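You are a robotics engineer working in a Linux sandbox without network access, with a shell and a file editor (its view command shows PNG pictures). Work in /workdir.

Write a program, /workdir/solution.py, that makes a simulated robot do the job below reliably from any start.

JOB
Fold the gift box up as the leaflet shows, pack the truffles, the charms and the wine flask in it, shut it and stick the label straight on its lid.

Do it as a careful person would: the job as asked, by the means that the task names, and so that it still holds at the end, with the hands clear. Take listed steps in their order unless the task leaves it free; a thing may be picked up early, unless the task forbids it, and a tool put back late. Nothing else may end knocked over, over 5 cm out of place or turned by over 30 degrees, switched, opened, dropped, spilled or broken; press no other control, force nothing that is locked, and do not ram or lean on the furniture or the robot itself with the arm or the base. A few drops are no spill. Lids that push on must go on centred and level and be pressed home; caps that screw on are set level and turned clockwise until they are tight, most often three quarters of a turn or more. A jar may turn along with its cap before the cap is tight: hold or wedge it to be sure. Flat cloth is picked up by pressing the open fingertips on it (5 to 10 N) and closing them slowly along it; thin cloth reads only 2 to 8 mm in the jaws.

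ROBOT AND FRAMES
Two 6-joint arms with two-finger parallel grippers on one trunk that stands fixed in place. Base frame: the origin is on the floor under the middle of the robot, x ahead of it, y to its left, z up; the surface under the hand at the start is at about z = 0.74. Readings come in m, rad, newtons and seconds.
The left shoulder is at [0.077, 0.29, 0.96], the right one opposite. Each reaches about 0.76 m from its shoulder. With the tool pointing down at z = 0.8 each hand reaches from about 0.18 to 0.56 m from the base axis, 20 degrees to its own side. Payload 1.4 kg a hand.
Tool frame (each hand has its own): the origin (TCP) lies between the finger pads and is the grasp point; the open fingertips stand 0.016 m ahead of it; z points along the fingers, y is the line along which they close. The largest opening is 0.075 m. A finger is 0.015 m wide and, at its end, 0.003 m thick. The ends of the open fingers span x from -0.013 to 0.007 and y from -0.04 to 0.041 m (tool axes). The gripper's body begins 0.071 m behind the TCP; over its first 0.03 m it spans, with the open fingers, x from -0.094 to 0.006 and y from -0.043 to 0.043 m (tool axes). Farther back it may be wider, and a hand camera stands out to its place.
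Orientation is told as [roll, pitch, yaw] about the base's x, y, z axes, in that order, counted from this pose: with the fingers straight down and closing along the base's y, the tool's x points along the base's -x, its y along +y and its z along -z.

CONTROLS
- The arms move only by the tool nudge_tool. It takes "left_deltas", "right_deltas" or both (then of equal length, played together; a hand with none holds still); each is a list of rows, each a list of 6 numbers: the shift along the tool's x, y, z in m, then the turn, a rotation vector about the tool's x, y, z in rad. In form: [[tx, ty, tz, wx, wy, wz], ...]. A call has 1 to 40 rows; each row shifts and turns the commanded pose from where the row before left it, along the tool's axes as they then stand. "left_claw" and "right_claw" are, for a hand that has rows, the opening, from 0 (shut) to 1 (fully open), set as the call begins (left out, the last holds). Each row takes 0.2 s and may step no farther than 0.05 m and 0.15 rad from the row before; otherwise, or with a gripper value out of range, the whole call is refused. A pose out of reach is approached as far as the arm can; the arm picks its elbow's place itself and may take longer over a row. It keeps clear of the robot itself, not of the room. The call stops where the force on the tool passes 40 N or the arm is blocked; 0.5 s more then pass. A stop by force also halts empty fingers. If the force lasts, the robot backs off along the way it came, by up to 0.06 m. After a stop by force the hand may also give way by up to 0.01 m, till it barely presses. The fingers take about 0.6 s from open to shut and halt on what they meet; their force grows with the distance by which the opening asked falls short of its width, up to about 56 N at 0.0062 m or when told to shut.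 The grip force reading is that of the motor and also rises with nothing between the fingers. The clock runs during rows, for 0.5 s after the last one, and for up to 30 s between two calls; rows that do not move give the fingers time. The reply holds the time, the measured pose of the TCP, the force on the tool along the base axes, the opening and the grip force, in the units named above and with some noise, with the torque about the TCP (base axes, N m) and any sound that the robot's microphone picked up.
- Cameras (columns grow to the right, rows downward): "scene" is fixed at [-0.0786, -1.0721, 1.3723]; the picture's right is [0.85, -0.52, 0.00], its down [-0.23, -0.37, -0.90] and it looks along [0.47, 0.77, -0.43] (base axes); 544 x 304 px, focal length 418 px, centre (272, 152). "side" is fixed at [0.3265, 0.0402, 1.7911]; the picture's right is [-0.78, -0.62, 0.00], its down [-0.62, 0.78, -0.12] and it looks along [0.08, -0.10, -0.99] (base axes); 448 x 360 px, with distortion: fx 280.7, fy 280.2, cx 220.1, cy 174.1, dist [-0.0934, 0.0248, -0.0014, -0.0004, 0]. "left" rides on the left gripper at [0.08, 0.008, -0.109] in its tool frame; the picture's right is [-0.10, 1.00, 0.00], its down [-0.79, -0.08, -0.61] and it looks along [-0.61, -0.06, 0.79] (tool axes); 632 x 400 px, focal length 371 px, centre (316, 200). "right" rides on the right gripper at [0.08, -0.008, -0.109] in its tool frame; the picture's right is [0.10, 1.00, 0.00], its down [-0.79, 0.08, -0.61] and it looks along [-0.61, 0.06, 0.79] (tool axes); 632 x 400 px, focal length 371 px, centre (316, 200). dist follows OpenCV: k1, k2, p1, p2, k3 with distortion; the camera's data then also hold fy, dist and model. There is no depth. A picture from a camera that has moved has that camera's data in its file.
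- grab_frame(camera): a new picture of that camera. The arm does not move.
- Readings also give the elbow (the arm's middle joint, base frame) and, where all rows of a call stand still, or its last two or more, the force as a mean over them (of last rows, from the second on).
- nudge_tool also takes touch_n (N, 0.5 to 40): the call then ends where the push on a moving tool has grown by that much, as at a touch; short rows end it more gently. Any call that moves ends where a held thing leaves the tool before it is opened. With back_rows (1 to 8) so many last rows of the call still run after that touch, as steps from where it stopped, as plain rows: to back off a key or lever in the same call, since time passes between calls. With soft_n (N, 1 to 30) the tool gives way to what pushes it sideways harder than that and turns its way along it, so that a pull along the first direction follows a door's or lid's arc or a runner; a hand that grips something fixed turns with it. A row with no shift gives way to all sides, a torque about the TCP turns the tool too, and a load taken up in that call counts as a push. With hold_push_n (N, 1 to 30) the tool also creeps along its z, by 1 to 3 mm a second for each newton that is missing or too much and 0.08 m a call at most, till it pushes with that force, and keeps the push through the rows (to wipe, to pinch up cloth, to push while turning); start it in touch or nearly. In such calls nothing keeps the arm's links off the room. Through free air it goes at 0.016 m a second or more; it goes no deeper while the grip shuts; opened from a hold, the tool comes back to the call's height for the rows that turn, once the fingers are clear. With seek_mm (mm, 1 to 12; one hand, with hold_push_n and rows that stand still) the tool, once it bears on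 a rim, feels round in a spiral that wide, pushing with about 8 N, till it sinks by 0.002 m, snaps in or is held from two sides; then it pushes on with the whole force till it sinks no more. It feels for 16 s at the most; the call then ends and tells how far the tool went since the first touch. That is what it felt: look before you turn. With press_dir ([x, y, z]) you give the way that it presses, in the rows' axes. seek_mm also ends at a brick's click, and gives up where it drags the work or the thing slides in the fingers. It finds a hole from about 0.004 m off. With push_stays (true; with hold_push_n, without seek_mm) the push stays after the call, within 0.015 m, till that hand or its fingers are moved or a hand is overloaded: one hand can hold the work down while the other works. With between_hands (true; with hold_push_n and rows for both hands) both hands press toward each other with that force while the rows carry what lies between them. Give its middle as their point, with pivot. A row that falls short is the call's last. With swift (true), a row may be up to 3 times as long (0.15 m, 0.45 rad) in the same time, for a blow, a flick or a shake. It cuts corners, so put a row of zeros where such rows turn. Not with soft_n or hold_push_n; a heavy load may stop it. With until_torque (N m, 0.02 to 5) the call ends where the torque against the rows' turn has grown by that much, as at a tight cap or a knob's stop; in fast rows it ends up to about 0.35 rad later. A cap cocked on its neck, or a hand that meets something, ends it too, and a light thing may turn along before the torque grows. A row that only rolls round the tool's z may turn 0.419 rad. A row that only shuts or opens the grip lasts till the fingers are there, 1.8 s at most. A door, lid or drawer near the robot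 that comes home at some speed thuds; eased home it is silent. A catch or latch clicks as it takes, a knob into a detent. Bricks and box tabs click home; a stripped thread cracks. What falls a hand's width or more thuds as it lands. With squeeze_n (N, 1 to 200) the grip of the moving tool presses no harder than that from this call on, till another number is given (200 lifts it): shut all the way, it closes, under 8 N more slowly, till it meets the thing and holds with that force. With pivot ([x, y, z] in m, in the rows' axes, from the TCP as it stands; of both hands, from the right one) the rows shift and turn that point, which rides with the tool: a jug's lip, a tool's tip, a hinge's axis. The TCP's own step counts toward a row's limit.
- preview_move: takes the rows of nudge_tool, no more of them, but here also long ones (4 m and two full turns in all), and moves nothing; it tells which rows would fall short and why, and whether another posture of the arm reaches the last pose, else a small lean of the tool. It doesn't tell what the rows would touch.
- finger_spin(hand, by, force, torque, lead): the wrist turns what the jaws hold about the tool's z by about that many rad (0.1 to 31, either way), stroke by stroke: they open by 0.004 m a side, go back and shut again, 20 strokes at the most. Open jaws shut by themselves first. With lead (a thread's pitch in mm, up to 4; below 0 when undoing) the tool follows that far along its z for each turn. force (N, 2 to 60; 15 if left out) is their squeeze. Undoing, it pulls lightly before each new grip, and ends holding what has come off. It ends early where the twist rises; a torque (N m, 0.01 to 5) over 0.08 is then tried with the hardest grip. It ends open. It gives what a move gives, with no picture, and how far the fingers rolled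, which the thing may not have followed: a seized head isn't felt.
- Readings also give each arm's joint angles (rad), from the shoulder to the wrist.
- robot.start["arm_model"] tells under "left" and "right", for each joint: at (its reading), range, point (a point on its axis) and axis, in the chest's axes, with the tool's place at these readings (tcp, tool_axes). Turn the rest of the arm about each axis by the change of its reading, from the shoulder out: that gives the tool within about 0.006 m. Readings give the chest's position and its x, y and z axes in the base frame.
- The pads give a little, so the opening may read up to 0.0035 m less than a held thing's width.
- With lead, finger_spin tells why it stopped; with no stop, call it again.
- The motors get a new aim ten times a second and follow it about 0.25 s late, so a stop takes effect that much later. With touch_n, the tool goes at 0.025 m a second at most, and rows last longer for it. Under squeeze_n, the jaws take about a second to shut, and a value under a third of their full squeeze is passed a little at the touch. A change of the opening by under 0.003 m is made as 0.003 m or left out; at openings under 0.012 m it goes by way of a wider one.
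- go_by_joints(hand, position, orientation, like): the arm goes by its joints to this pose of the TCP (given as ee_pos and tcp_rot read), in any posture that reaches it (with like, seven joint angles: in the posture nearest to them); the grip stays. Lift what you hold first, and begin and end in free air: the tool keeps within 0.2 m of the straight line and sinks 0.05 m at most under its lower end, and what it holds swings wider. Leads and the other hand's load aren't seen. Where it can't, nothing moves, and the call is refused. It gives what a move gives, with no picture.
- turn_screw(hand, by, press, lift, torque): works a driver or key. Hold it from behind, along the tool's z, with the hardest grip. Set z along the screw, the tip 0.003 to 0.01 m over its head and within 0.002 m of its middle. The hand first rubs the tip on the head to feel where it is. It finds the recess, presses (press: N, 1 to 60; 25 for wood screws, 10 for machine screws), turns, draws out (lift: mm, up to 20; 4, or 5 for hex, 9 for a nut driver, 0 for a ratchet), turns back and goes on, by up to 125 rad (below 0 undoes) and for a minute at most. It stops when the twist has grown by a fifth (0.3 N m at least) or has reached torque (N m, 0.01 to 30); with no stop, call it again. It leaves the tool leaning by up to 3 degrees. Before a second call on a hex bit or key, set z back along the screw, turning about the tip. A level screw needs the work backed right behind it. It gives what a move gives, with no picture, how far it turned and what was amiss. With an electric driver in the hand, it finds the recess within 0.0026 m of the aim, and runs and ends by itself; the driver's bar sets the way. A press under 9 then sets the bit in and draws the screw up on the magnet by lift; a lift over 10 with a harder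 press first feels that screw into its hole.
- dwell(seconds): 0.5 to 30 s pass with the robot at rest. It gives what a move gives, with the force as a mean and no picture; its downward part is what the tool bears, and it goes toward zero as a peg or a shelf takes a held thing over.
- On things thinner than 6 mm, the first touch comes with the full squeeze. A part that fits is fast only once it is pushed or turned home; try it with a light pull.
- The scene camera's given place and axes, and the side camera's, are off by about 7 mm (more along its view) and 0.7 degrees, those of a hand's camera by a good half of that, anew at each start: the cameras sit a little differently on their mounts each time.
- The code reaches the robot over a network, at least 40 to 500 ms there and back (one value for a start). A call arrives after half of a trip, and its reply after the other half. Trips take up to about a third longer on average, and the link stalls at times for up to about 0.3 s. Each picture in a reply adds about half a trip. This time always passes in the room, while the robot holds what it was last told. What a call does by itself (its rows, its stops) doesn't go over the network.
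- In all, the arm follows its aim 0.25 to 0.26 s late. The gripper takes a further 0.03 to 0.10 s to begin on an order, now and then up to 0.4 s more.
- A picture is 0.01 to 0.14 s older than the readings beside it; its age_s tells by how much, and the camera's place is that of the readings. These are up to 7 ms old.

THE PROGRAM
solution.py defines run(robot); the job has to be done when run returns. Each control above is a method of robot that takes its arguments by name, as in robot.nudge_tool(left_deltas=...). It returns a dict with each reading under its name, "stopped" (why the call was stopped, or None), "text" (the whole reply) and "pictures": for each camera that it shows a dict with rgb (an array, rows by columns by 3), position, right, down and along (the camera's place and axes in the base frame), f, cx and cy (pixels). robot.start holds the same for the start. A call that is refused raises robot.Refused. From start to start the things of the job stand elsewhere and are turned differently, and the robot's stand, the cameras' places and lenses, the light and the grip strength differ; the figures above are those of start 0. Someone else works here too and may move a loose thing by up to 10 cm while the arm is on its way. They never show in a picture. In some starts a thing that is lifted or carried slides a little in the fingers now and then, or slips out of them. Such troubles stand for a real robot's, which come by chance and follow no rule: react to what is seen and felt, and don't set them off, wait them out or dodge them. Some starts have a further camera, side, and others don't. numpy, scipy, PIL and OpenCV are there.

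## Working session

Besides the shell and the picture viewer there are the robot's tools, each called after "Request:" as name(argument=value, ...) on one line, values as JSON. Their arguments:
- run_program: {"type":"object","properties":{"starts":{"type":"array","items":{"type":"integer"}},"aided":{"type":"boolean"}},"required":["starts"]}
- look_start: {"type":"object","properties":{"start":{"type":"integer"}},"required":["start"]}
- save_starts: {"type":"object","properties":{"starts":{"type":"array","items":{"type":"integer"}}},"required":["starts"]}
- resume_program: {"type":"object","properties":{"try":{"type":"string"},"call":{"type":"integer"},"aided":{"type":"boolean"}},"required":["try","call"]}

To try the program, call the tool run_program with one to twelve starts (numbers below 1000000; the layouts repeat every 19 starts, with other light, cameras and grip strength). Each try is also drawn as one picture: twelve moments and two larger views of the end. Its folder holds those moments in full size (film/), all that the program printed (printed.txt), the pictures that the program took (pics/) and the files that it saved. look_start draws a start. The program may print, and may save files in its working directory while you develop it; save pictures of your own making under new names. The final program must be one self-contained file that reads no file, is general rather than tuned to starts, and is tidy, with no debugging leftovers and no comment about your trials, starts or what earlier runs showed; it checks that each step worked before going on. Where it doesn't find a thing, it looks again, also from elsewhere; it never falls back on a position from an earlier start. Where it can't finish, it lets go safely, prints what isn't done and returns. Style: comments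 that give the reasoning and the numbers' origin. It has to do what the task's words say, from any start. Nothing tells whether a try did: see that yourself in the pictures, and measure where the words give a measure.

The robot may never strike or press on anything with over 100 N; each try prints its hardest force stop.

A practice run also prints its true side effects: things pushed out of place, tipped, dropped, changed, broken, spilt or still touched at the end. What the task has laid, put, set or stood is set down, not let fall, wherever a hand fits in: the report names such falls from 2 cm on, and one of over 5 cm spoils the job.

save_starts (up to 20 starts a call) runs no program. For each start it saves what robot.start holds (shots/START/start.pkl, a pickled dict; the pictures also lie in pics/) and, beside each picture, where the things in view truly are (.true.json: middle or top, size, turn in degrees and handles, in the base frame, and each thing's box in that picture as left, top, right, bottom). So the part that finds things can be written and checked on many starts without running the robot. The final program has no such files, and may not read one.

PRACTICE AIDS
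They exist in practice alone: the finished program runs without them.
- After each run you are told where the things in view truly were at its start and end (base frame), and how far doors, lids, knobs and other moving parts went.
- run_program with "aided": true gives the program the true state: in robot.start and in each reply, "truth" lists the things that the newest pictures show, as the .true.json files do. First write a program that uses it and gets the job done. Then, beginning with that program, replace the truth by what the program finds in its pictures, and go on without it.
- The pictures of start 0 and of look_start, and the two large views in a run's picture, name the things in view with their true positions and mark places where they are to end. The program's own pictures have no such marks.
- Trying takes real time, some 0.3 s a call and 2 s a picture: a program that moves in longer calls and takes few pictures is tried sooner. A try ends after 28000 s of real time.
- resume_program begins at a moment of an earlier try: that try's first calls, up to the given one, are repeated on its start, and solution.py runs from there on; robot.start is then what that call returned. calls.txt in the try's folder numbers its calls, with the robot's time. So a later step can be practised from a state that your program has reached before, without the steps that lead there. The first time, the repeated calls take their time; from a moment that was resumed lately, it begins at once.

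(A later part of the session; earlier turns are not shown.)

```bash
cd /workdir && cat src/d_worker.py src/x_dev.py
```

```text
# ---------------------------------------------------------------- eye and hand together

BASE = np.eye(4)
SETTLE = 8          # rows at rest: after a quick move the hand arrives a second after its readings


class Worker(Rig):
    """Keeps track of where things are, and moves the hands in the box's frame."""

    def __init__(self, robot):
        super().__init__(robot)
        self.box = Thing(PANELS, red_card, CARD)
        self.tray = Thing.block((270, 150), grey, (0, 12))
        self.feeder = Thing.block((120, 118), grey, (0, 75))
        self.scene = camera_pose(robot.start["pictures"]["scene"])
        self.screens = []               # hulls that hide parts of the box from the cameras
        self.holds = {}                 # side: (the box frame that it keeps to, its waypoint)
        for arm in self.arm.values():
            arm.mount = inv(arm.read) @ camera_pose(robot.start["pictures"][arm.name])

    # ------------------------------------------------------------ moving

    def frame(self, side):
        """A hand that holds the box must not follow each new estimate, or it would drag it."""
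        return self.holds[side][0] if side in self.holds else self.box.frame

    def go(self, side, ways, opening=None, frame=None, **options):
        self.both({side: ways}, None if opening is None else {side: opening}, frame, **options)

    def both(self, paths, opening=None, frame=None, **options):
        paths = {s: [way.within(self.frame(s) if frame is None else frame) for way in path]
                 for s, path in paths.items()}
        why = self.play(paths, opening, **options)
        if why:
            raise Trouble(why)

    def wait(self, seconds):
        self.call("dwell", seconds=seconds)

    def park(self, *sides):
        """Out of the other arm's way, over the tray or the feeder."""
        self.both({s: [Way(attitude(-45 * s, 0, 15 * s), (310, 330 * s, TABLE_Z + 170))]
                   for s in sides}, frame=BASE)

    def withdraw(self, side):
        """Draws a free hand back along its fingers and up, from wherever it has got to."""
        self.arm[side].rebase(self.arm[side].told)
        way = self.arm[side].way.but(back=70, step=15)
        self.play({side: [way, way.but((0, 30 * side, max(0, TABLE_Z + 130 - way.p[2])))]})

    def leaning(self, side, ways, frame):
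        """The waypoints, with the wrist leant toward the shoulder as far as the reach needs."""
        toward = apply(inv(frame), self.arm[side].chain.points[0]) - ways[-1].p
        axis = np.cross((0, 0, 1), toward) / np.linalg.norm(toward[:2])
        for lean in (0, 5, 10, 15, 20, 27, 35):
            leant = [way.but(R=expm(np.radians(lean) * axis) @ way.R, rest=way.rest) for way in ways]
            if self.arm[side].reaches(leant, frame):
                return leant
        raise Trouble("a place is out of the %s arm's reach" % NAME[side])

    def touch(self, side, R, xy, height=0.0, point=TIP, force=10.0):
        """Presses on something of known height, and corrects the arm's height by it."""
        arm = self.arm[side]
        for _ in range(5):
            self.go(side, [Way(R, (*xy, height + 4), point, step=12),
                           Way(R, (*xy, height), point, (0, 0, -force), step=4, rest=2)])
            T = arm.true()
            low = apply(T, lowest(T[:3, :3], arm.width))[2] - TABLE_Z
            push = max(arm.felt[2], 0)
            # The links bend by 0.13 mm a newton, which the motors don't read.
            arm.shift[2] += height - low - 0.13 * push + (push < 4)
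            if push >= 4:
                return
        raise Trouble("the fingers don't find the table")

    # ------------------------------------------------------------ looking

    def view(self, side, picture=None, doubt=None, screened=True):
        """A picture from a hand's camera, or with side None from the scene camera."""
        name = NAME.get(side, "scene")
        picture = picture or self.robot.grab_frame(camera=name)["pictures"][name]
        if side is None:
            view = View(picture, self.scene, self.box.frame[:3, 3], doubt or (1.5, 0.2))
            view.hide([SHELF], 3)
        else:
            arm = self.arm[side]
            T = pose(None, -arm.shift) @ arm.true()
            view = View(picture, T @ arm.mount, apply(T, TIP), doubt or (4.0, 0.7))
            view.hide([apply(T, hull) for hull in hand_hulls(arm.width)[:-2]], 6)
        others = [hull for s in NAME if s != side for hull in robot_hulls(self.arm[s])]
        view.hide(others + self.screens * screened, 2 if side is None else 8)
        return view

    def aim(self, side, R, target, distance):
        """Puts a point of the base frame into the upper half of a hand's picture, above the fingers."""
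        point = apply(self.arm[side].mount, (0, -0.24 * distance, distance))
        T = self.leaning(side, [Way(R, target, point)], BASE)[0].pose()
        self.go(side, [Way(T[:3, :3], apply(T, TIP), rest=SETTLE)], OPENING, BASE)

    def adopt(self, side, view):
        """Takes over what a fit has found of the error in a hand's place."""
        arm = self.arm[side]
        arm.correct(view.pivot - apply(arm.true(), TIP))

    def look(self, side, creases=None, spot=(-30, 180, 125)):
        """Finds the box anew with a hand's camera, from that hand's side, and the scene camera.

        `creases` = {name: how far its angle may be off}. Gives the two views.
        """
        for k in range(3):
            X, Y, Z = spot
            way = Way(attitude(-90 * side), (X, side * (Y + 15 * k), Z + 30 * k), rest=SETTLE)
            self.go(side, self.leaning(side, [way], self.box.frame))
            views, before = [self.view(side), self.view(None)], copy.copy(self.box)
            if k:
                self.box.search(views, 40 if self.holds else 120, 18)
            if self.box.fit(views, (8, 3), creases) > 0.7:
                self.adopt(side, views[0])
                return views
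            self.box = before
        raise Trouble("the box isn't seen")

    # ------------------------------------------------------------ finding the way about

    def calibrate(self):
        """Finds the blank, and from several views of it the errors of joints and cameras."""
        pictures = self.robot.start["pictures"]
        self.box.frame = planar(370, -40, 0)    # the middle of what both hands can reach
        views = [self.view(s, pictures[NAME[s]], (12, 4)) for s in NAME]
        self.box.search(views + [self.view(None, pictures["scene"])], 190, 54, 12)
        self.park(LEFT, RIGHT)
        for _ in range(3):
            scene = self.view(None, doubt=(10, 0.8))
            self.box.search([scene], 110, 30)
            self.box.fit([scene], (30, 10), reaches=(8, 6, 4, 3, 3))
            guess, sights = self.box.frame, []
            for s in NAME:
                self.sight_blank(s, guess, sights)
            enough = all(sum(sight[0] == s for sight in sights) >= 3 for s in NAME)
            if enough and self.solve_offsets(guess, sights) < 5:
                break
        else:
            raise Trouble("the views of the blank don't agree")
        scene = self.view(None, doubt=(12, 0.8))
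        self.box.fit([scene], (0.5, 0.2), reaches=(10, 8, 6, 4, 3, 3))
        self.scene = scene.T

    def sight_blank(self, s, guess, sights):
        """Adds views from one hand: its readings and its camera's pose over the blank."""
        arm, places = self.arm[s], []
        target = (np.clip(guess[0, 3], 330, 400), guess[1, 3] + 40 * s, TABLE_Z)
        for yaw, lean_x, lean_y, distance in ((-45, -15, 0, 320), (0, 0, 25, 300), (-45, 0, 40, 300),
                                              (-90, 0, 25, 270), (-90, -5, 0, 250)):
            self.aim(s, attitude(s * yaw, lean_x, s * lean_y), target, distance)
            view, blank = self.view(s, doubt=(30, 10)), copy.copy(self.box)
            places.append(camera_place(view, arm.mount, arm.width))
            if places[-1] is not None:
                arm.mount[:3, 3] = np.median([p for p in places if p is not None], axis=0)
            for span in (70, 40, 40):
                blank.search([view], span, 12)
                if blank.fit([view], (0.01, 0.01), reaches=(45, 35, 25, 16, 10, 6, 4, 3, 3)) > 0.8:
                    # Beside the picture's own doubt, sag and play give 1.5 mm and half a degree.
                    doubt = blank.covariance[3:, 3:] + np.diag([1.5] * 3 + [0.5] * 3) ** 2
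                    sights.append((s, arm.q, arm.read, inv(blank.frame) @ view.T,
                                   np.linalg.inv(np.linalg.cholesky(doubt))))
                    self.solve_offsets(guess, sights)
                    break
        self.park(s)

    def solve_offsets(self, guess, sights):
        """Sets the joint offsets and the blank's pose that explain the views best.

        Gives the worst miss, in standard deviations.
        """

        def unpack(x):
            offsets = {LEFT: np.radians(x[:6]), RIGHT: np.radians(x[6:12])}
            return offsets, pose(None, (*x[12:14], 0)) @ guess @ pose(turn_z(x[14]))

        def misses(x):
            offsets, blank = unpack(x)
            rows = []
            for s, q, read, camera, weight in sights:
                chain, seen = self.arm[s].chain, blank @ camera @ inv(self.arm[s].mount)
                T = chain.forward(q + offsets[s])[0] @ inv(chain.forward(q)[0]) @ read
                turn = np.degrees(logm(T[:3, :3] @ seen[:3, :3].T))
                rows.append(weight @ np.r_[apply(T, TIP) - apply(seen, TIP), turn])
            return np.concatenate(rows)

        # Offsets are of a few degrees; the scene camera places the blank within 15 mm.
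        prior = np.array([2, 2, 2.5, 3, 2, 4] * 2 + [15, 15, 1.0])
        x = least_squares(lambda x: np.r_[misses(x), x / prior], np.zeros(15)).x
        offsets, self.box.frame = unpack(x)
        for s, arm in self.arm.items():
            arm.offsets = offsets[s]
            arm.rebase(arm.told)
        return np.abs(misses(x)).max()

    def survey(self):
        """Finds the tray and the label feeder, which the folding has to keep clear of."""
        self.tray.frame, self.feeder.frame = planar(400, 290, 0), planar(440, -430, 0)
        for s, thing, yaw in ((LEFT, self.tray, -90), (RIGHT, self.feeder, 0)):
            thing.search([self.view(None)], 170, 36)
            for k in range(4):
                self.aim(s, attitude(yaw), apply(thing.frame, (0, 0, thing.heights[1])), 340)
                thing.frame = planar(*thing.frame[:2, 3], 0)
                views = [self.view(s), self.view(None)]
                thing.search(views, 100 + 30 * k, 42)
                if thing.fit(views[:1], (15, 8)) > 0.6:
                    break
            else:
                raise Trouble("the tray or the label feeder isn't found")
            self.park(s)
        self.screens = self.feeder.hulls()

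    def find_place(self, preferred, outline, least_x=None):
        """The box frame nearest to `preferred` = (x, y, yaw) with `outline` clear of things.

        The outline is a list of points (X, Y) that box and hands will reach.
        """
        points = np.array([(X, Y, 0) for X, Y in outline], float)
        places = corners(np.arange(280, 400, 5.0), np.arange(-220, 220, 5.0), [0])
        best = np.inf
        for yaw in np.arange(-36, 37, 3.0):
            spots = points @ turn_z(yaw).T + places[:, None]
            short = np.maximum(spots[..., 0] - self.far_limit, 0).sum(1)
            for thing in (self.tray, self.feeder):
                beyond = np.abs(apply(inv(thing.frame), spots)[..., :2]) - thing.outline["body"].max(0)[:2]
                gap = np.linalg.norm(np.maximum(beyond, 0), axis=2) + np.minimum(beyond.max(2), 0)
                short += np.maximum(12 - gap.min(1), 0)
            short += 3 * np.maximum((least_x(yaw) if least_x else preferred[0]) - places[:, 0], 0)
            cost = (12 * short + np.hypot(places[:, 0] - preferred[0], 0.4 * (places[:, 1] - preferred[1]))
                    + 2.5 * abs(yaw - preferred[2]))
            if cost.min() < best:
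                best, frame = cost.min(), planar(*places[cost.argmin(), :2], yaw)
        return frame

import pickle,sys,io,time
np.set_printoptions(precision=1,floatmode='fixed',suppress=True,linewidth=170)
LOG=open('dbg.txt','w')
def dbg(*a): print(*a,file=LOG,flush=True)
SHORT={'front wall':('F','front'),'back wall':('B','back'),'lid':('L','lid'),'tuck flap':('T','tuck')}
for s_ in NAME:
    for n_,k_,p_ in(('front ear','fe','front ear'),('back ear','be','back ear'),('outer wall','o','outer'),('wall top','t','top'),('inner wall','i','inner'),('lid wing','w','wing')): SHORT[NAME[s_]+' '+n_]=(NAME[s_][0]+k_,(p_,s_))
CODE={v[1]:v[0] for v in SHORT.values()}
def xyy(T): return np.array([T[0,3],T[1,3],yaw_of(T)])
def tframe(t,z=TABLE_Z): return planar(t['centre'][0]*1e3,t['centre'][1]*1e3,(t['yaw']+270)%360-180,z)
class _P(pickle.Pickler):
    def persistent_id(s,o):
        if (isinstance(o,type) or type(o).__name__=='function') and globals().get(getattr(o,'__name__',None)) is o: return o.__name__
def dump(o,f): _P(open(f,'wb')).dump(o)
def undump(f,G=None):
    class U(pickle.Unpickler):
        def persistent_load(s,n): return (G or globals())[n]
    return U(open(f,'rb')).load()
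def jpg(p): return dict(p,rgb=cv2.imencode('.png',np.asarray(p['rgb']))[1])
class Hooks:
    base=0;nview=0;keep=True
    def init_dev(s): s.truth={};s.note(s.robot.start)
    def note(s,r):
        for t in r.get('truth') or []: s.truth[t['name']]=dict(t,seen=r.get('time_s'))
        s.now=r.get('time_s') or getattr(s,'now',0)
    def tang(s): return {SHORT[n[9:]][1]:t['now'] for n,t in s.truth.items() if n[9:] in SHORT}
    def ttext(s):
        o=['%s=%.0f'%(CODE[k],v) for k,v in s.tang().items() if abs(v)>1.9];t=s.truth.get('gift box')
        return ' '.join(sorted(o))+(' box(%.0f %.0f y%.0f t%.0f)'%(*xyy(tframe(t)),t['tilt']) if t else '')
    def call(s,tool,**k):
        r=super().call(tool,**k);s.reply=r;s.note(r)
        ex=[l for l in r['text'].split('\n') if l and not l.startswith(('left_','right_','chest','time_s','left joints','right joints','stops so far'))]
        if ex and tool!='grab_frame': dbg('   !!',' '.join(ex)[:200])
        return r
    def view(s,side,picture=None,doubt=None):
        name=NAME.get(side,'scene')
        if not picture: r=s.robot.grab_frame(camera=name);s.note(r);picture=r['pictures'][name]
        if s.keep: s.nview+=1;dump(dict(side=side,pic=jpg(picture),state=s.state(),tag=getattr(s,'stage','')),'view%03d.pkl'%s.nview)
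        return super().view(side,picture,doubt)
    def state(s): return {k:v for k,v in s.__dict__.items() if k not in('robot','reply')}
    def save(s,name):
        dump(s.state(),name+'.pkl');dbg('SAVED',name,'call',s.base+s.robot._n-1,'t=%.0f'%s.now)
```

```bash
cd /workdir && cat src/e_fold.py
```

```text
# ---------------------------------------------------------------- folding floor and walls

# The creases are stiff, and spring back by half of their turn or by some 60 degrees,
# whichever is less. So each is bent well past its place, with the box held against it.

def on_panel(name, angles, X, Y, gap=0.0):
    """A point of the flat blank, `gap` outside the folded panel, and the panel's inward normal."""
    T = panel_poses(angles)[name]
    return apply(T, (X, Y, -gap)), T[:3, 2]


def front_grip(s, out=30, Y=62, z=28, tilt=0):
    """The jaws on the front wall; the wrist leans `out` to leave room for the other arm."""
    R = expm([0, np.radians(tilt), 0]) @ attitude(-90 * s, 0, out * s)
    return Way(R, (-56.5 + z * sind(tilt), Y * s, z * cosd(tilt)), step=15)


def wall_grip(s):
    """The jaws deep on a rolled side wall, near its front end and so clear of the lid."""
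    return Way(attitude(0, -8, 0), (-26, 90 * s, 10), step=15)


def clamp(X, z, Y=97, force=(0, 0, 0), step=15):
    """The right hand, open and laid nearly flat; (X, Y, z) is for the near finger's back."""
    return Way(attitude(-90, 0, -63), (X, -Y, z), (-13.7, -39, 6.8), force, step)


FLAPS = [(X, Y) for X in (-52, 0, 52) for Y in (-243, 243)]
FAR_END = [(300, -55), (300, 55), (208, -143), (208, 143)]


class Folder(Worker):
    """Folds the blank into an open box."""

    def attempt(self, what, step, *arguments, tries=3):
        """Runs a step, which checks its own result, till it has worked."""
        for _ in range(tries):
            try:
                return step(*arguments)
            except Trouble as trouble:
                why = trouble
                for s in NAME:
                    if s in self.holds:
                        self.hold(s, 8)
                    elif self.arm[s].way.p[2] < TABLE_Z + 160:
                        self.withdraw(s)
        raise Trouble("%s: %s" % (what, why))

    def check(self, side, crease, expected, least, creases=None):
        """Looks whether a crease has stayed bent."""
        self.box.angles[crease] = expected
        views = self.look(side, {crease: 12, **(creases or {})})
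        self.box.measure(views, crease, self.box.angles[crease] + np.arange(-90, 31, 10))
        if self.box.angles[crease] < least:
            raise Trouble("the crease has not stayed bent")

    # ------------------------------------------------------------ holding the box

    def take(self, side, way, approach, opening, push):
        self.go(side, approach + [way], opening)
        self.go(side, [way.but(rest=3)], 0)
        self.holds[side] = self.box.frame, way
        self.hold(side, push)

    def hold(self, side, push):
        """Presses the held box on the table, where friction keeps it in place."""
        self.go(side, [self.holds[side][1].but(force=(0, 0, -push), rest=1)])

    def take_front(self, side, way, push):
        self.take(side, way, [way.but((-5, 15 * side, 35), 65, step=40), way.but(back=50)], 28, push)

    def take_wall(self, side, push):
        way = wall_grip(side)
        self.take(side, way, [way.but(back=85, step=40, rest=2)], 34, push)

    def let_go(self, side):
        way = self.holds[side][1]
        self.hold(side, 0)
        self.go(side, [way.but(rest=2), way.but(back=(95 - way.p[2]) / -way.R[2, 2])], 27)
        del self.holds[side]

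    def carry(self, side, place, push):
        """Slides the held box to another place."""
        frame, way = self.holds[side]
        self.holds[side] = place @ inv(self.box.frame) @ frame, way
        self.box.frame = place
        self.go(side, [way.but((0, 0, 2)), way.but(force=(0, 0, -push), rest=2)])

    # ------------------------------------------------------------ the front and back walls

    def make_room(self):
        """Pushes the blank away from the robot, if the shelf bars the way to its front edge."""

        def least_x(yaw):
            return 218 + 134 * cosd(yaw) + 24 * abs(sind(yaw))

        start, yaw = self.box.frame, yaw_of(self.box.frame)
        if start[0, 3] > least_x(yaw) - 4:
            return
        goal = self.find_place((start[0, 3], start[1, 3], yaw), FLAPS + FAR_END,
                               lambda yaw: least_x(yaw) + 6)
        # A fingertip in each of two opposite corners between ear and flap steers it fully.
        lead = LEFT if yaw_of(goal) < 0 else RIGHT

        def corner(s, gap, z, squeeze=0.0, step=40):
            inward = np.array([s * lead, -s, 0])
            return Way(attitude(-90 * s, 4), (-61.5 * s * lead, 147 * s, z) - gap * inward,
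                       force=squeeze * inward - (0, 0, 2.5 * (z == 0)), step=step)

        self.both({s: [corner(s, 14, 110), corner(s, 14, 20)] for s in NAME}, {s: 0 for s in NAME})
        for s in NAME:
            self.touch(s, corner(s, 0, 0).R, corner(s, 14, 0).p[:2], force=7)
        paths = {s: [corner(s, 14, 0).within(start), corner(s, 0, 0, 3, 5).within(start)] for s in NAME}
        for t in np.linspace(0, 1, 7)[1:]:
            frame = planar(*((1 - t) * start + t * goal)[:2, 3], (1 - t) * yaw + t * yaw_of(goal))
            for s in NAME:
                paths[s].append(corner(s, 0, 0, 3, 8).within(frame))
        self.both(paths, frame=BASE)
        self.box.frame = goal
        self.both({s: [corner(s, 0, 0, 3).but(rest=3), corner(s, 6, 1, step=5), corner(s, 10, 15, step=7),
                       corner(s, 14, 110)] for s in NAME})

    def lift_front(self):
        """Raises the front wall off the table and takes it in the jaws; gives that hand.

        Nothing fits under the flat card. So one hand pins the floor while a fingertip of the
        other bears on the wall's cut edge and lifts it by friction, till it slips off near
        30 degrees. The wall then stays high enough for the fingertip to get under it.
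        """
        for k in range(3):
            s = LEFT if yaw_of(self.box.frame) < 0 else RIGHT
            self.park(-s)
            self.look(s, {"front": 5}, (-60, 150, 110))
            before = self.box.frame
            self.make_room()
            if self.box.frame is before:
                break
        lean, pad, Y = attitude(50 * s, 11, -37 * s), (0, -20 * s, 16), 48 * s

        def pin(push, against=0.0):
            return Way(lean, (-3, 12 * s, 1.5), lowest(lean), (-against, 0, -push))

        def beside(tilt, X, z, force=(0, 0, 0), step=40):
            return Way(attitude(-90 * s, -tilt), (X, Y, z), pad, force, step)

        def lifting(angle, tilt, push, up=0.0, under=0.0):
            X = -56.5 - 71 * cosd(angle) + under * np.tan(np.radians(tilt))
            return beside(tilt, X, 71 * sind(angle) - under, (push, 0, up))

        self.both({-s: [pin(0).but((3, -82 * s, 120)), pin(0).but((0, 0, 18))],
                   s: [beside(4, -136, 100).but((0, 40 * s, 0)), beside(4, -136, 20)]}, {-s: 0, s: 40})
        self.touch(-s, lean, pin(0).p[:2], 1.5, lowest(lean))
        self.both({-s: [pin(21)], s: [beside(4, -135, 15)]})
        self.touch(s, attitude(-90 * s, -4), (-135, Y), 0, pad, 7)
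        self.go(s, [beside(4, -135, 0, (0, 0, -4)), beside(4, -125, 0, (3, 0, -4), 4).but(rest=1)])
        # The crease takes up to 4.5 N at the edge, and the friction there is 0.5: hence 9 N.
        self.both({s: [beside(4, -127.5, 0, (push, 0, -3)) for push in (4.5, 6, 7.5, 9)],
                   -s: [pin(21, against) for against in (2.3, 3.5, 4.7, 5.9)]})
        self.go(s, [lifting(angle, 4 + angle / 3, 9, min(angle / 4, 2)) for angle in range(3, 28, 3)])
        self.both({s: [lifting(27, 15, 4), lifting(24, 16, 0, 0, -3), beside(17, -134, 25),
                       beside(17, -134, 4, step=9)], -s: [pin(17, 3), pin(17)]})
        self.touch(s, attitude(-90 * s, -17), (-133, Y), 0, pad, 6)
        self.both({s: [lifting(4, 17, push, 0, 4) for push in (1, 3, 5, 6)],
                   -s: [pin(17, against) for against in (1, 2, 3, 4)]})
        self.go(s, [lifting(angle, 17, 6, 2, 4) for angle in (8, 12, 17, 22, 27)])
        self.both({s: [lifting(angle, 18, push, 1, under) for angle, push, under in
                       ((33, 5.5, 4), (40, 5, 5), (47, 4, 8), (54, 3.5, 13), (62, 3, 22))],
                   -s: [pin(17, against) for against in (4, 3, 3, 2, 2)]})
        way = front_grip(s, tilt=-18)
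        self.both({s: [way.but(step=8, rest=1)], -s: [pin(12)]}, {s: 20})
        self.go(s, [way.but(rest=3)], 0)
        self.go(-s, [pin(0), pin(0).but((13, -82 * s, 100))])
        self.holds[s] = self.box.frame, way
        try:
            self.check(-s, "front", 72, 50)
        except Trouble:
            self.let_go(s)
            raise
        return s

    def flip(self):
        """Creases the back wall, which is too stiff to lift by friction with the lid on it.

        The left hand pins it, and the right swings the floor up and over it by the front wall.
        """
        lean = attitude(-90, 20, 40)
        pin = Way(lean, (112, 82, 1.5), lowest(lean))

        def swung(angle, inward, onward):
            radial, tangent = np.array([-cosd(angle), 0, sind(angle)]), np.array([sind(angle), 0, cosd(angle)])
            way = front_grip(RIGHT, z=27, tilt=min(angle / 3 - 5, 8))
            return way.but((113, 0, 1) + 113 * radial, force=onward * tangent - inward * radial, step=12)

        self.go(LEFT, [pin.but((5, 48, 90)), pin.but((0, 0, 14))], 0)
        self.touch(LEFT, lean, pin.p[:2], 1.5, pin.point)
        self.go(LEFT, [pin.but(force=(0, 0, -19))])
        self.go(RIGHT, [swung(angle, min(angle / 10, 10), 3) for angle in range(6, 103, 6)])
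        # From here on the floor presses the crease on the table, and the pin is in its way.
        self.go(LEFT, [pin.but((38, 58, 70)), Way(attitude(-45, -10, 20), (130, 270, 190), pin.point)])
        self.go(RIGHT, [swung(angle, 10 if angle < 120 else 7, 3) for angle in (110, 116, 122, 128, 134, 143)])
        self.wait(5)
        self.go(RIGHT, [swung(angle, 3 * (angle > 60), -1) for angle in range(130, -1, -10)])
        self.hold(RIGHT, 10)
        self.check(LEFT, "back", 62, 45, {"lid": 5})

    # ------------------------------------------------------------ the ears

    def fold_back_ear(self, s, top):
        """Pushes the ear round from behind; that also draws the back wall upright."""
        ear, rest = ("back ear", s), self.box.angles["back"]

        def at(angle, wall, yaw, lean_x, lean_y, push=0.0, gap=4):
            p, normal = on_panel(ear, {"back": min(wall, 87) if s == RIGHT else wall, ear: angle},
                                 82.5, 128 * s, gap)
            return Way(attitude(yaw * s, lean_x, lean_y * s), p, force=push * normal, step=8)

        behind = at(0, rest - 6, 10, 0, 49, gap=16)
        self.go(s, [behind.but((0, 70 * s, 70), step=40), behind.but(step=15)], 0)
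        self.go(s, [at(0, max(rest, 70), 10, 0, 49, 1), at(0, 90, 10, 0, 49, 2), at(30, 90, 25, -5, 47, 3),
                    at(60, 90, 42, -12, 43, 2), at(90, 90, 55, -17, 40, 2), at(115, 88, 60, -20, 40, 2),
                    at(top, 84, 60, -22, 40, 2)])
        self.wait(3)
        clear = at(90, 85, 55, -17, 40, gap=12)
        self.go(s, [clear, clear.but((-10, 70 * s, 70), step=20)])
        self.check(s, ear, top - 62, 55, {"back": 8, "lid": 4})

    def fold_front_ear(self, s):
        ear = "front ear", s

        def at(angle, yaw, lean_x, lean_y, push=0.0, gap=4):
            p, normal = on_panel(ear, {"front": 90, ear: angle}, -98.5, 126 * s, gap)
            return Way(attitude(yaw * s, lean_x, lean_y * s), p, force=push * normal, step=8)

        before = at(0, -70, -10, 25, gap=15)
        self.go(s, [before.but((0, 50 * s, 90), step=40), before.but(step=15)], 0)
        self.go(s, [at(0, -70, -10, 25, 2), at(22, -65, -12, 25, 3), at(45, -60, -14, 25, 3),
                    at(68, -55, -12, 27, 2), at(90, -50, -10, 30, 2), at(115, -50, -8, 33, 2),
                    at(144, -50, -8, 38, 2)])
        self.wait(3)
        clear = at(85, -50, -10, 30, gap=12)
        self.go(s, [at(110, -50, -8, 33), clear, clear.but((0, 50 * s, 80), step=20)])
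        self.check(s, ear, 80, 55, {"back": 4, "lid": 3})

    # ------------------------------------------------------------ the side walls

    def raise_flap(self, s):
        """The holding hand tips the box, so that the other can fork the flap and crease it."""
        grip = self.holds[-s][1]
        lift = (1, 0, 16) if s == LEFT else (0, 0, 1)

        def fork(Y, z, lean=48, force=(0, 0, 0), step=12):
            return Way(attitude(0, 0, lean * s), (-15, Y * s, z), (0, 32.5 * s, 16), force, step)

        def at(angle, radius, lean, push=0.0):
            return fork(93.4 + radius * cosd(angle) + 1.5 * sind(angle),
                        1.5 + radius * sind(angle) - 1.5 * cosd(angle), lean,
                        (0, -s * push * sind(angle), push * cosd(angle)))

        self.both({-s: [grip.but(lift).within(about((0, -93 * s, 0), (4.8 * s, 0, 0)))],
                   s: [fork(255, 90, step=40)]}, {s: 65})
        self.go(s, [fork(254, 12, step=25), fork(220, 11, step=8)])
        self.both({-s: [grip.but((0, 0, 2)), grip.but(force=(0, 0, -10))],
                   s: [at(7, 125, 48), at(12, 122, 48, 0.5)]})
        # The fork moves in toward the crease: pushed at its end, the flap would bend at the next one.
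        self.go(s, [at(20, 112, 48, 1), at(30, 102, 48, 2), at(45, 97, 45, 2), at(60, 95, 38, 2),
                    at(78, 95, 30, 2)])
        self.wait(3)
        self.go(s, [at(55, 97, 40), at(35, 105, 48), at(25, 135, 48), at(22, 165, 48), at(45, 200, 40)])
        self.box.angles.update({("top", s): 4, ("inner", s): 3})
        self.check(s, ("outer", s), 26, 14, {("top", s): 4, "back": 3, "lid": 3})

    def clamp_walls(self):
        """Holds the front and back walls upright with the right hand alone.

        Its far finger draws the back wall in by the flat back ear, and the back of its near
        finger presses the folded front ear down, which rights the front wall.
        """
        slope = 1 / np.tan(np.radians(self.box.angles["back"]))
        self.go(RIGHT, [clamp(20, 190, 150, step=40), clamp(14 + 130 * slope, 190, 112, step=40)], OPENING)
        self.go(RIGHT, [clamp(12 + 130 * slope, 130, 110), clamp(15 + 74 * slope, 74, 100), clamp(0, 72),
                        clamp(-22, 72, force=(-1.5, 0, 0), step=8), clamp(-22, 62, force=(-2, 0, -3), step=3),
                        clamp(-22, 62, force=(-3, 0, -13), step=3).but(rest=2)])
        self.holds[RIGHT] = self.box.frame, self.arm[RIGHT].way.within(inv(self.box.frame))
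        self.let_go(LEFT)
        self.box.angles.update(front=90, back=86)

    def set_walls(self):
        """Eases the clamp till both walls lean out a little.

        Leaning in, a wall would stop the inner wall; leaning out by over 8 degrees, its ear would.
        """
        for _ in range(4):
            self.look(LEFT, {"front": 6, "back": 5, "lid": 3, ("outer", LEFT): 4})
            front, back = self.box.angles["front"] - 86, self.box.angles["back"] - 86
            if max(abs(front), abs(back)) < 2:
                return
            # A degree is 1.1 mm at the height of the far finger, and 0.65 mm at the near one's.
            frame, way = self.holds[RIGHT]
            way = way.but(np.clip((0.8 * back, 0, 1.1 * front), -5, 5), rest=2)
            self.holds[RIGHT] = frame, way
            self.go(RIGHT, [way])

    def roll_wall(self, s):
        """Stands the outer wall up, and turns the inner wall over it into the box."""
        angles = self.box.angles
        end = on_panel(("inner", s), angles, 0, 240 * s)[0]
        under = min(22, np.degrees(np.arctan2(end[2], abs(end[1]) - 93.4)) - 8)

        def stick(angle, radius, lean, push=0.0):
            normal = np.array([0, -s * sind(angle), cosd(angle)])
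            p = (-36, s * (93.4 + radius * cosd(angle)), 1.5 + radius * sind(angle))
            return Way(attitude(0, -7, lean * s), p - 5 * normal, force=push * normal, step=12)

        def over(angle, radius, lean, push=3.0):
            normal = np.array([0, -s * sind(angle), cosd(angle)])
            p = (-36, s * (90 + radius * cosd(angle)), 72 + radius * sind(angle))
            return Way(attitude(0, -7, lean * s), p - 3 * normal, (0, -39 * s, 16), push * normal, 10)

        self.go(s, [stick(45, 200, 40).but(step=40), stick(under - 2, 170, 40), stick(under, 128, 40)], 0)
        self.go(s, [stick(45, 126, 40, 1), stick(60, 124, 36, 1.5), stick(75, 122, 28, 1.5),
                    stick(90, 120, 22, 2), over(100, 50, 20, 0).but((0, 2 * s, 0))])
        # Opened, the inner finger goes on with the flap while the outer one stays outside the box.
        self.go(s, [over(100, 50, 20, 0).but(rest=2)], OPENING)
        self.go(s, [over(110, 45, 20), over(130, 42, 18), over(150, 42, 15), over(170, 42, 12),
                    over(190, 48, 8), over(210, 54, 4)])

    def lock_wall(self, s):
        """Pinches the two layers together and slides down them, till the tabs click into the floor."""
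        grip, clicks = wall_grip(s), self.clicks
        for _ in range(3):
            for width in (55, 40, 25):
                self.go(s, [grip.but((0, s * min(5 - width / 2, 0), 28), rest=1)], width)
            self.go(s, [grip.but((0, -2 * s, 28), rest=3)], 0)
            self.go(s, [grip.but((0, 0, 28), rest=3)], 0, squeeze_n=18)
            self.go(s, [grip.but(force=(0, 0, -20), step=4, rest=1)])
            self.go(s, [grip.but(rest=2)], 0, squeeze_n=200)
            if self.clicks > clicks:
                self.holds[s] = self.box.frame, grip
                self.box.angles.update({(name, s): 90 for name in
                                        ("outer", "top", "inner", "front ear", "back ear")})
                return
            self.go(s, [grip.but(rest=2), grip.but((0, 0, 28))], 30)
        raise Trouble("the %s wall's tabs don't click home" % NAME[s])

    def seat_wall(self, s):
        """Presses the wall's top down on the ears, which sets the front and back walls square."""
        R = wall_grip(s).R
        above = Way(R, (-30, 89 * s, 92), lowest(R))
        self.go(s, [above.but(rest=1), above.but((8, -2 * s, -10), rest=1)], 0)
        self.go(s, [above.but((8, -2 * s, -17), force=(0, 0, -18), step=3, rest=3), above.but(step=8)])

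    # ------------------------------------------------------------ in the leaflet's order

    def fold(self):
        s = self.attempt("raising the front wall", self.lift_front)
        self.holds[s] = self.holds[s][0], front_grip(s, tilt=-12)
        self.carry(s, self.find_place((297, 0, 0), FLAPS + FAR_END + [
            (-15, 262), (100, 250), (160, 245), (100, -243), (150, -243)]), 0)
        self.holds[s] = self.holds[s][0], front_grip(s)
        self.hold(s, 6)
        self.box.angles["front"] = 90
        self.look(-s, {"front": 3})
        if s == LEFT:
            self.take_front(RIGHT, front_grip(RIGHT), 6)
            self.let_go(LEFT)
            self.look(LEFT, {"front": 3})
        self.attempt("raising the back wall", self.flip)
        self.attempt("folding an ear", self.fold_back_ear, LEFT, 138)
        self.attempt("folding an ear", self.fold_front_ear, LEFT)
        self.attempt("raising the left wall", self.raise_flap, LEFT)

        self.carry(RIGHT, self.find_place((340, 20, 0), [
            (-58, 170), (58, 170), (-70, -275), (0, -275), (100, -275)]), 8)
        self.look(LEFT, {"back": 3, "lid": 3, ("outer", LEFT): 4})
        self.take_front(LEFT, front_grip(LEFT, 28, 56, 45), 8)
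        self.let_go(RIGHT)
        self.look(RIGHT, {"back": 3, "lid": 3})
        self.attempt("folding an ear", self.fold_front_ear, RIGHT)
        self.clamp_walls()
        self.set_walls()
        self.roll_wall(LEFT)
        self.lock_wall(LEFT)
        self.go(RIGHT, [clamp(-10, 75, step=10), clamp(20, 78, 104), clamp(30, 130, 125, step=30),
                        clamp(20, 160, 160, step=30)])
        del self.holds[RIGHT]

        self.carry(LEFT, self.find_place((325, 60, 0), [
            (-60, 105), (60, 105), (-25, -355), (30, -355), (80, -355)]), 8)
        self.box.angles.update(front=83, back=83)
        self.look(RIGHT, {"front": 3, "back": 3, "lid": 4})
        self.attempt("folding an ear", self.fold_back_ear, RIGHT, 146)
        self.attempt("raising the right wall", self.raise_flap, RIGHT)
        self.roll_wall(RIGHT)
        self.lock_wall(RIGHT)
        for s in NAME:
            self.hold(-s, 8)
            self.let_go(s)
            self.seat_wall(s)
            if s == LEFT:
                self.take_wall(s, 8)
        self.box.angles.update(front=89, back=89, lid=0)
        self.park(RIGHT)
```

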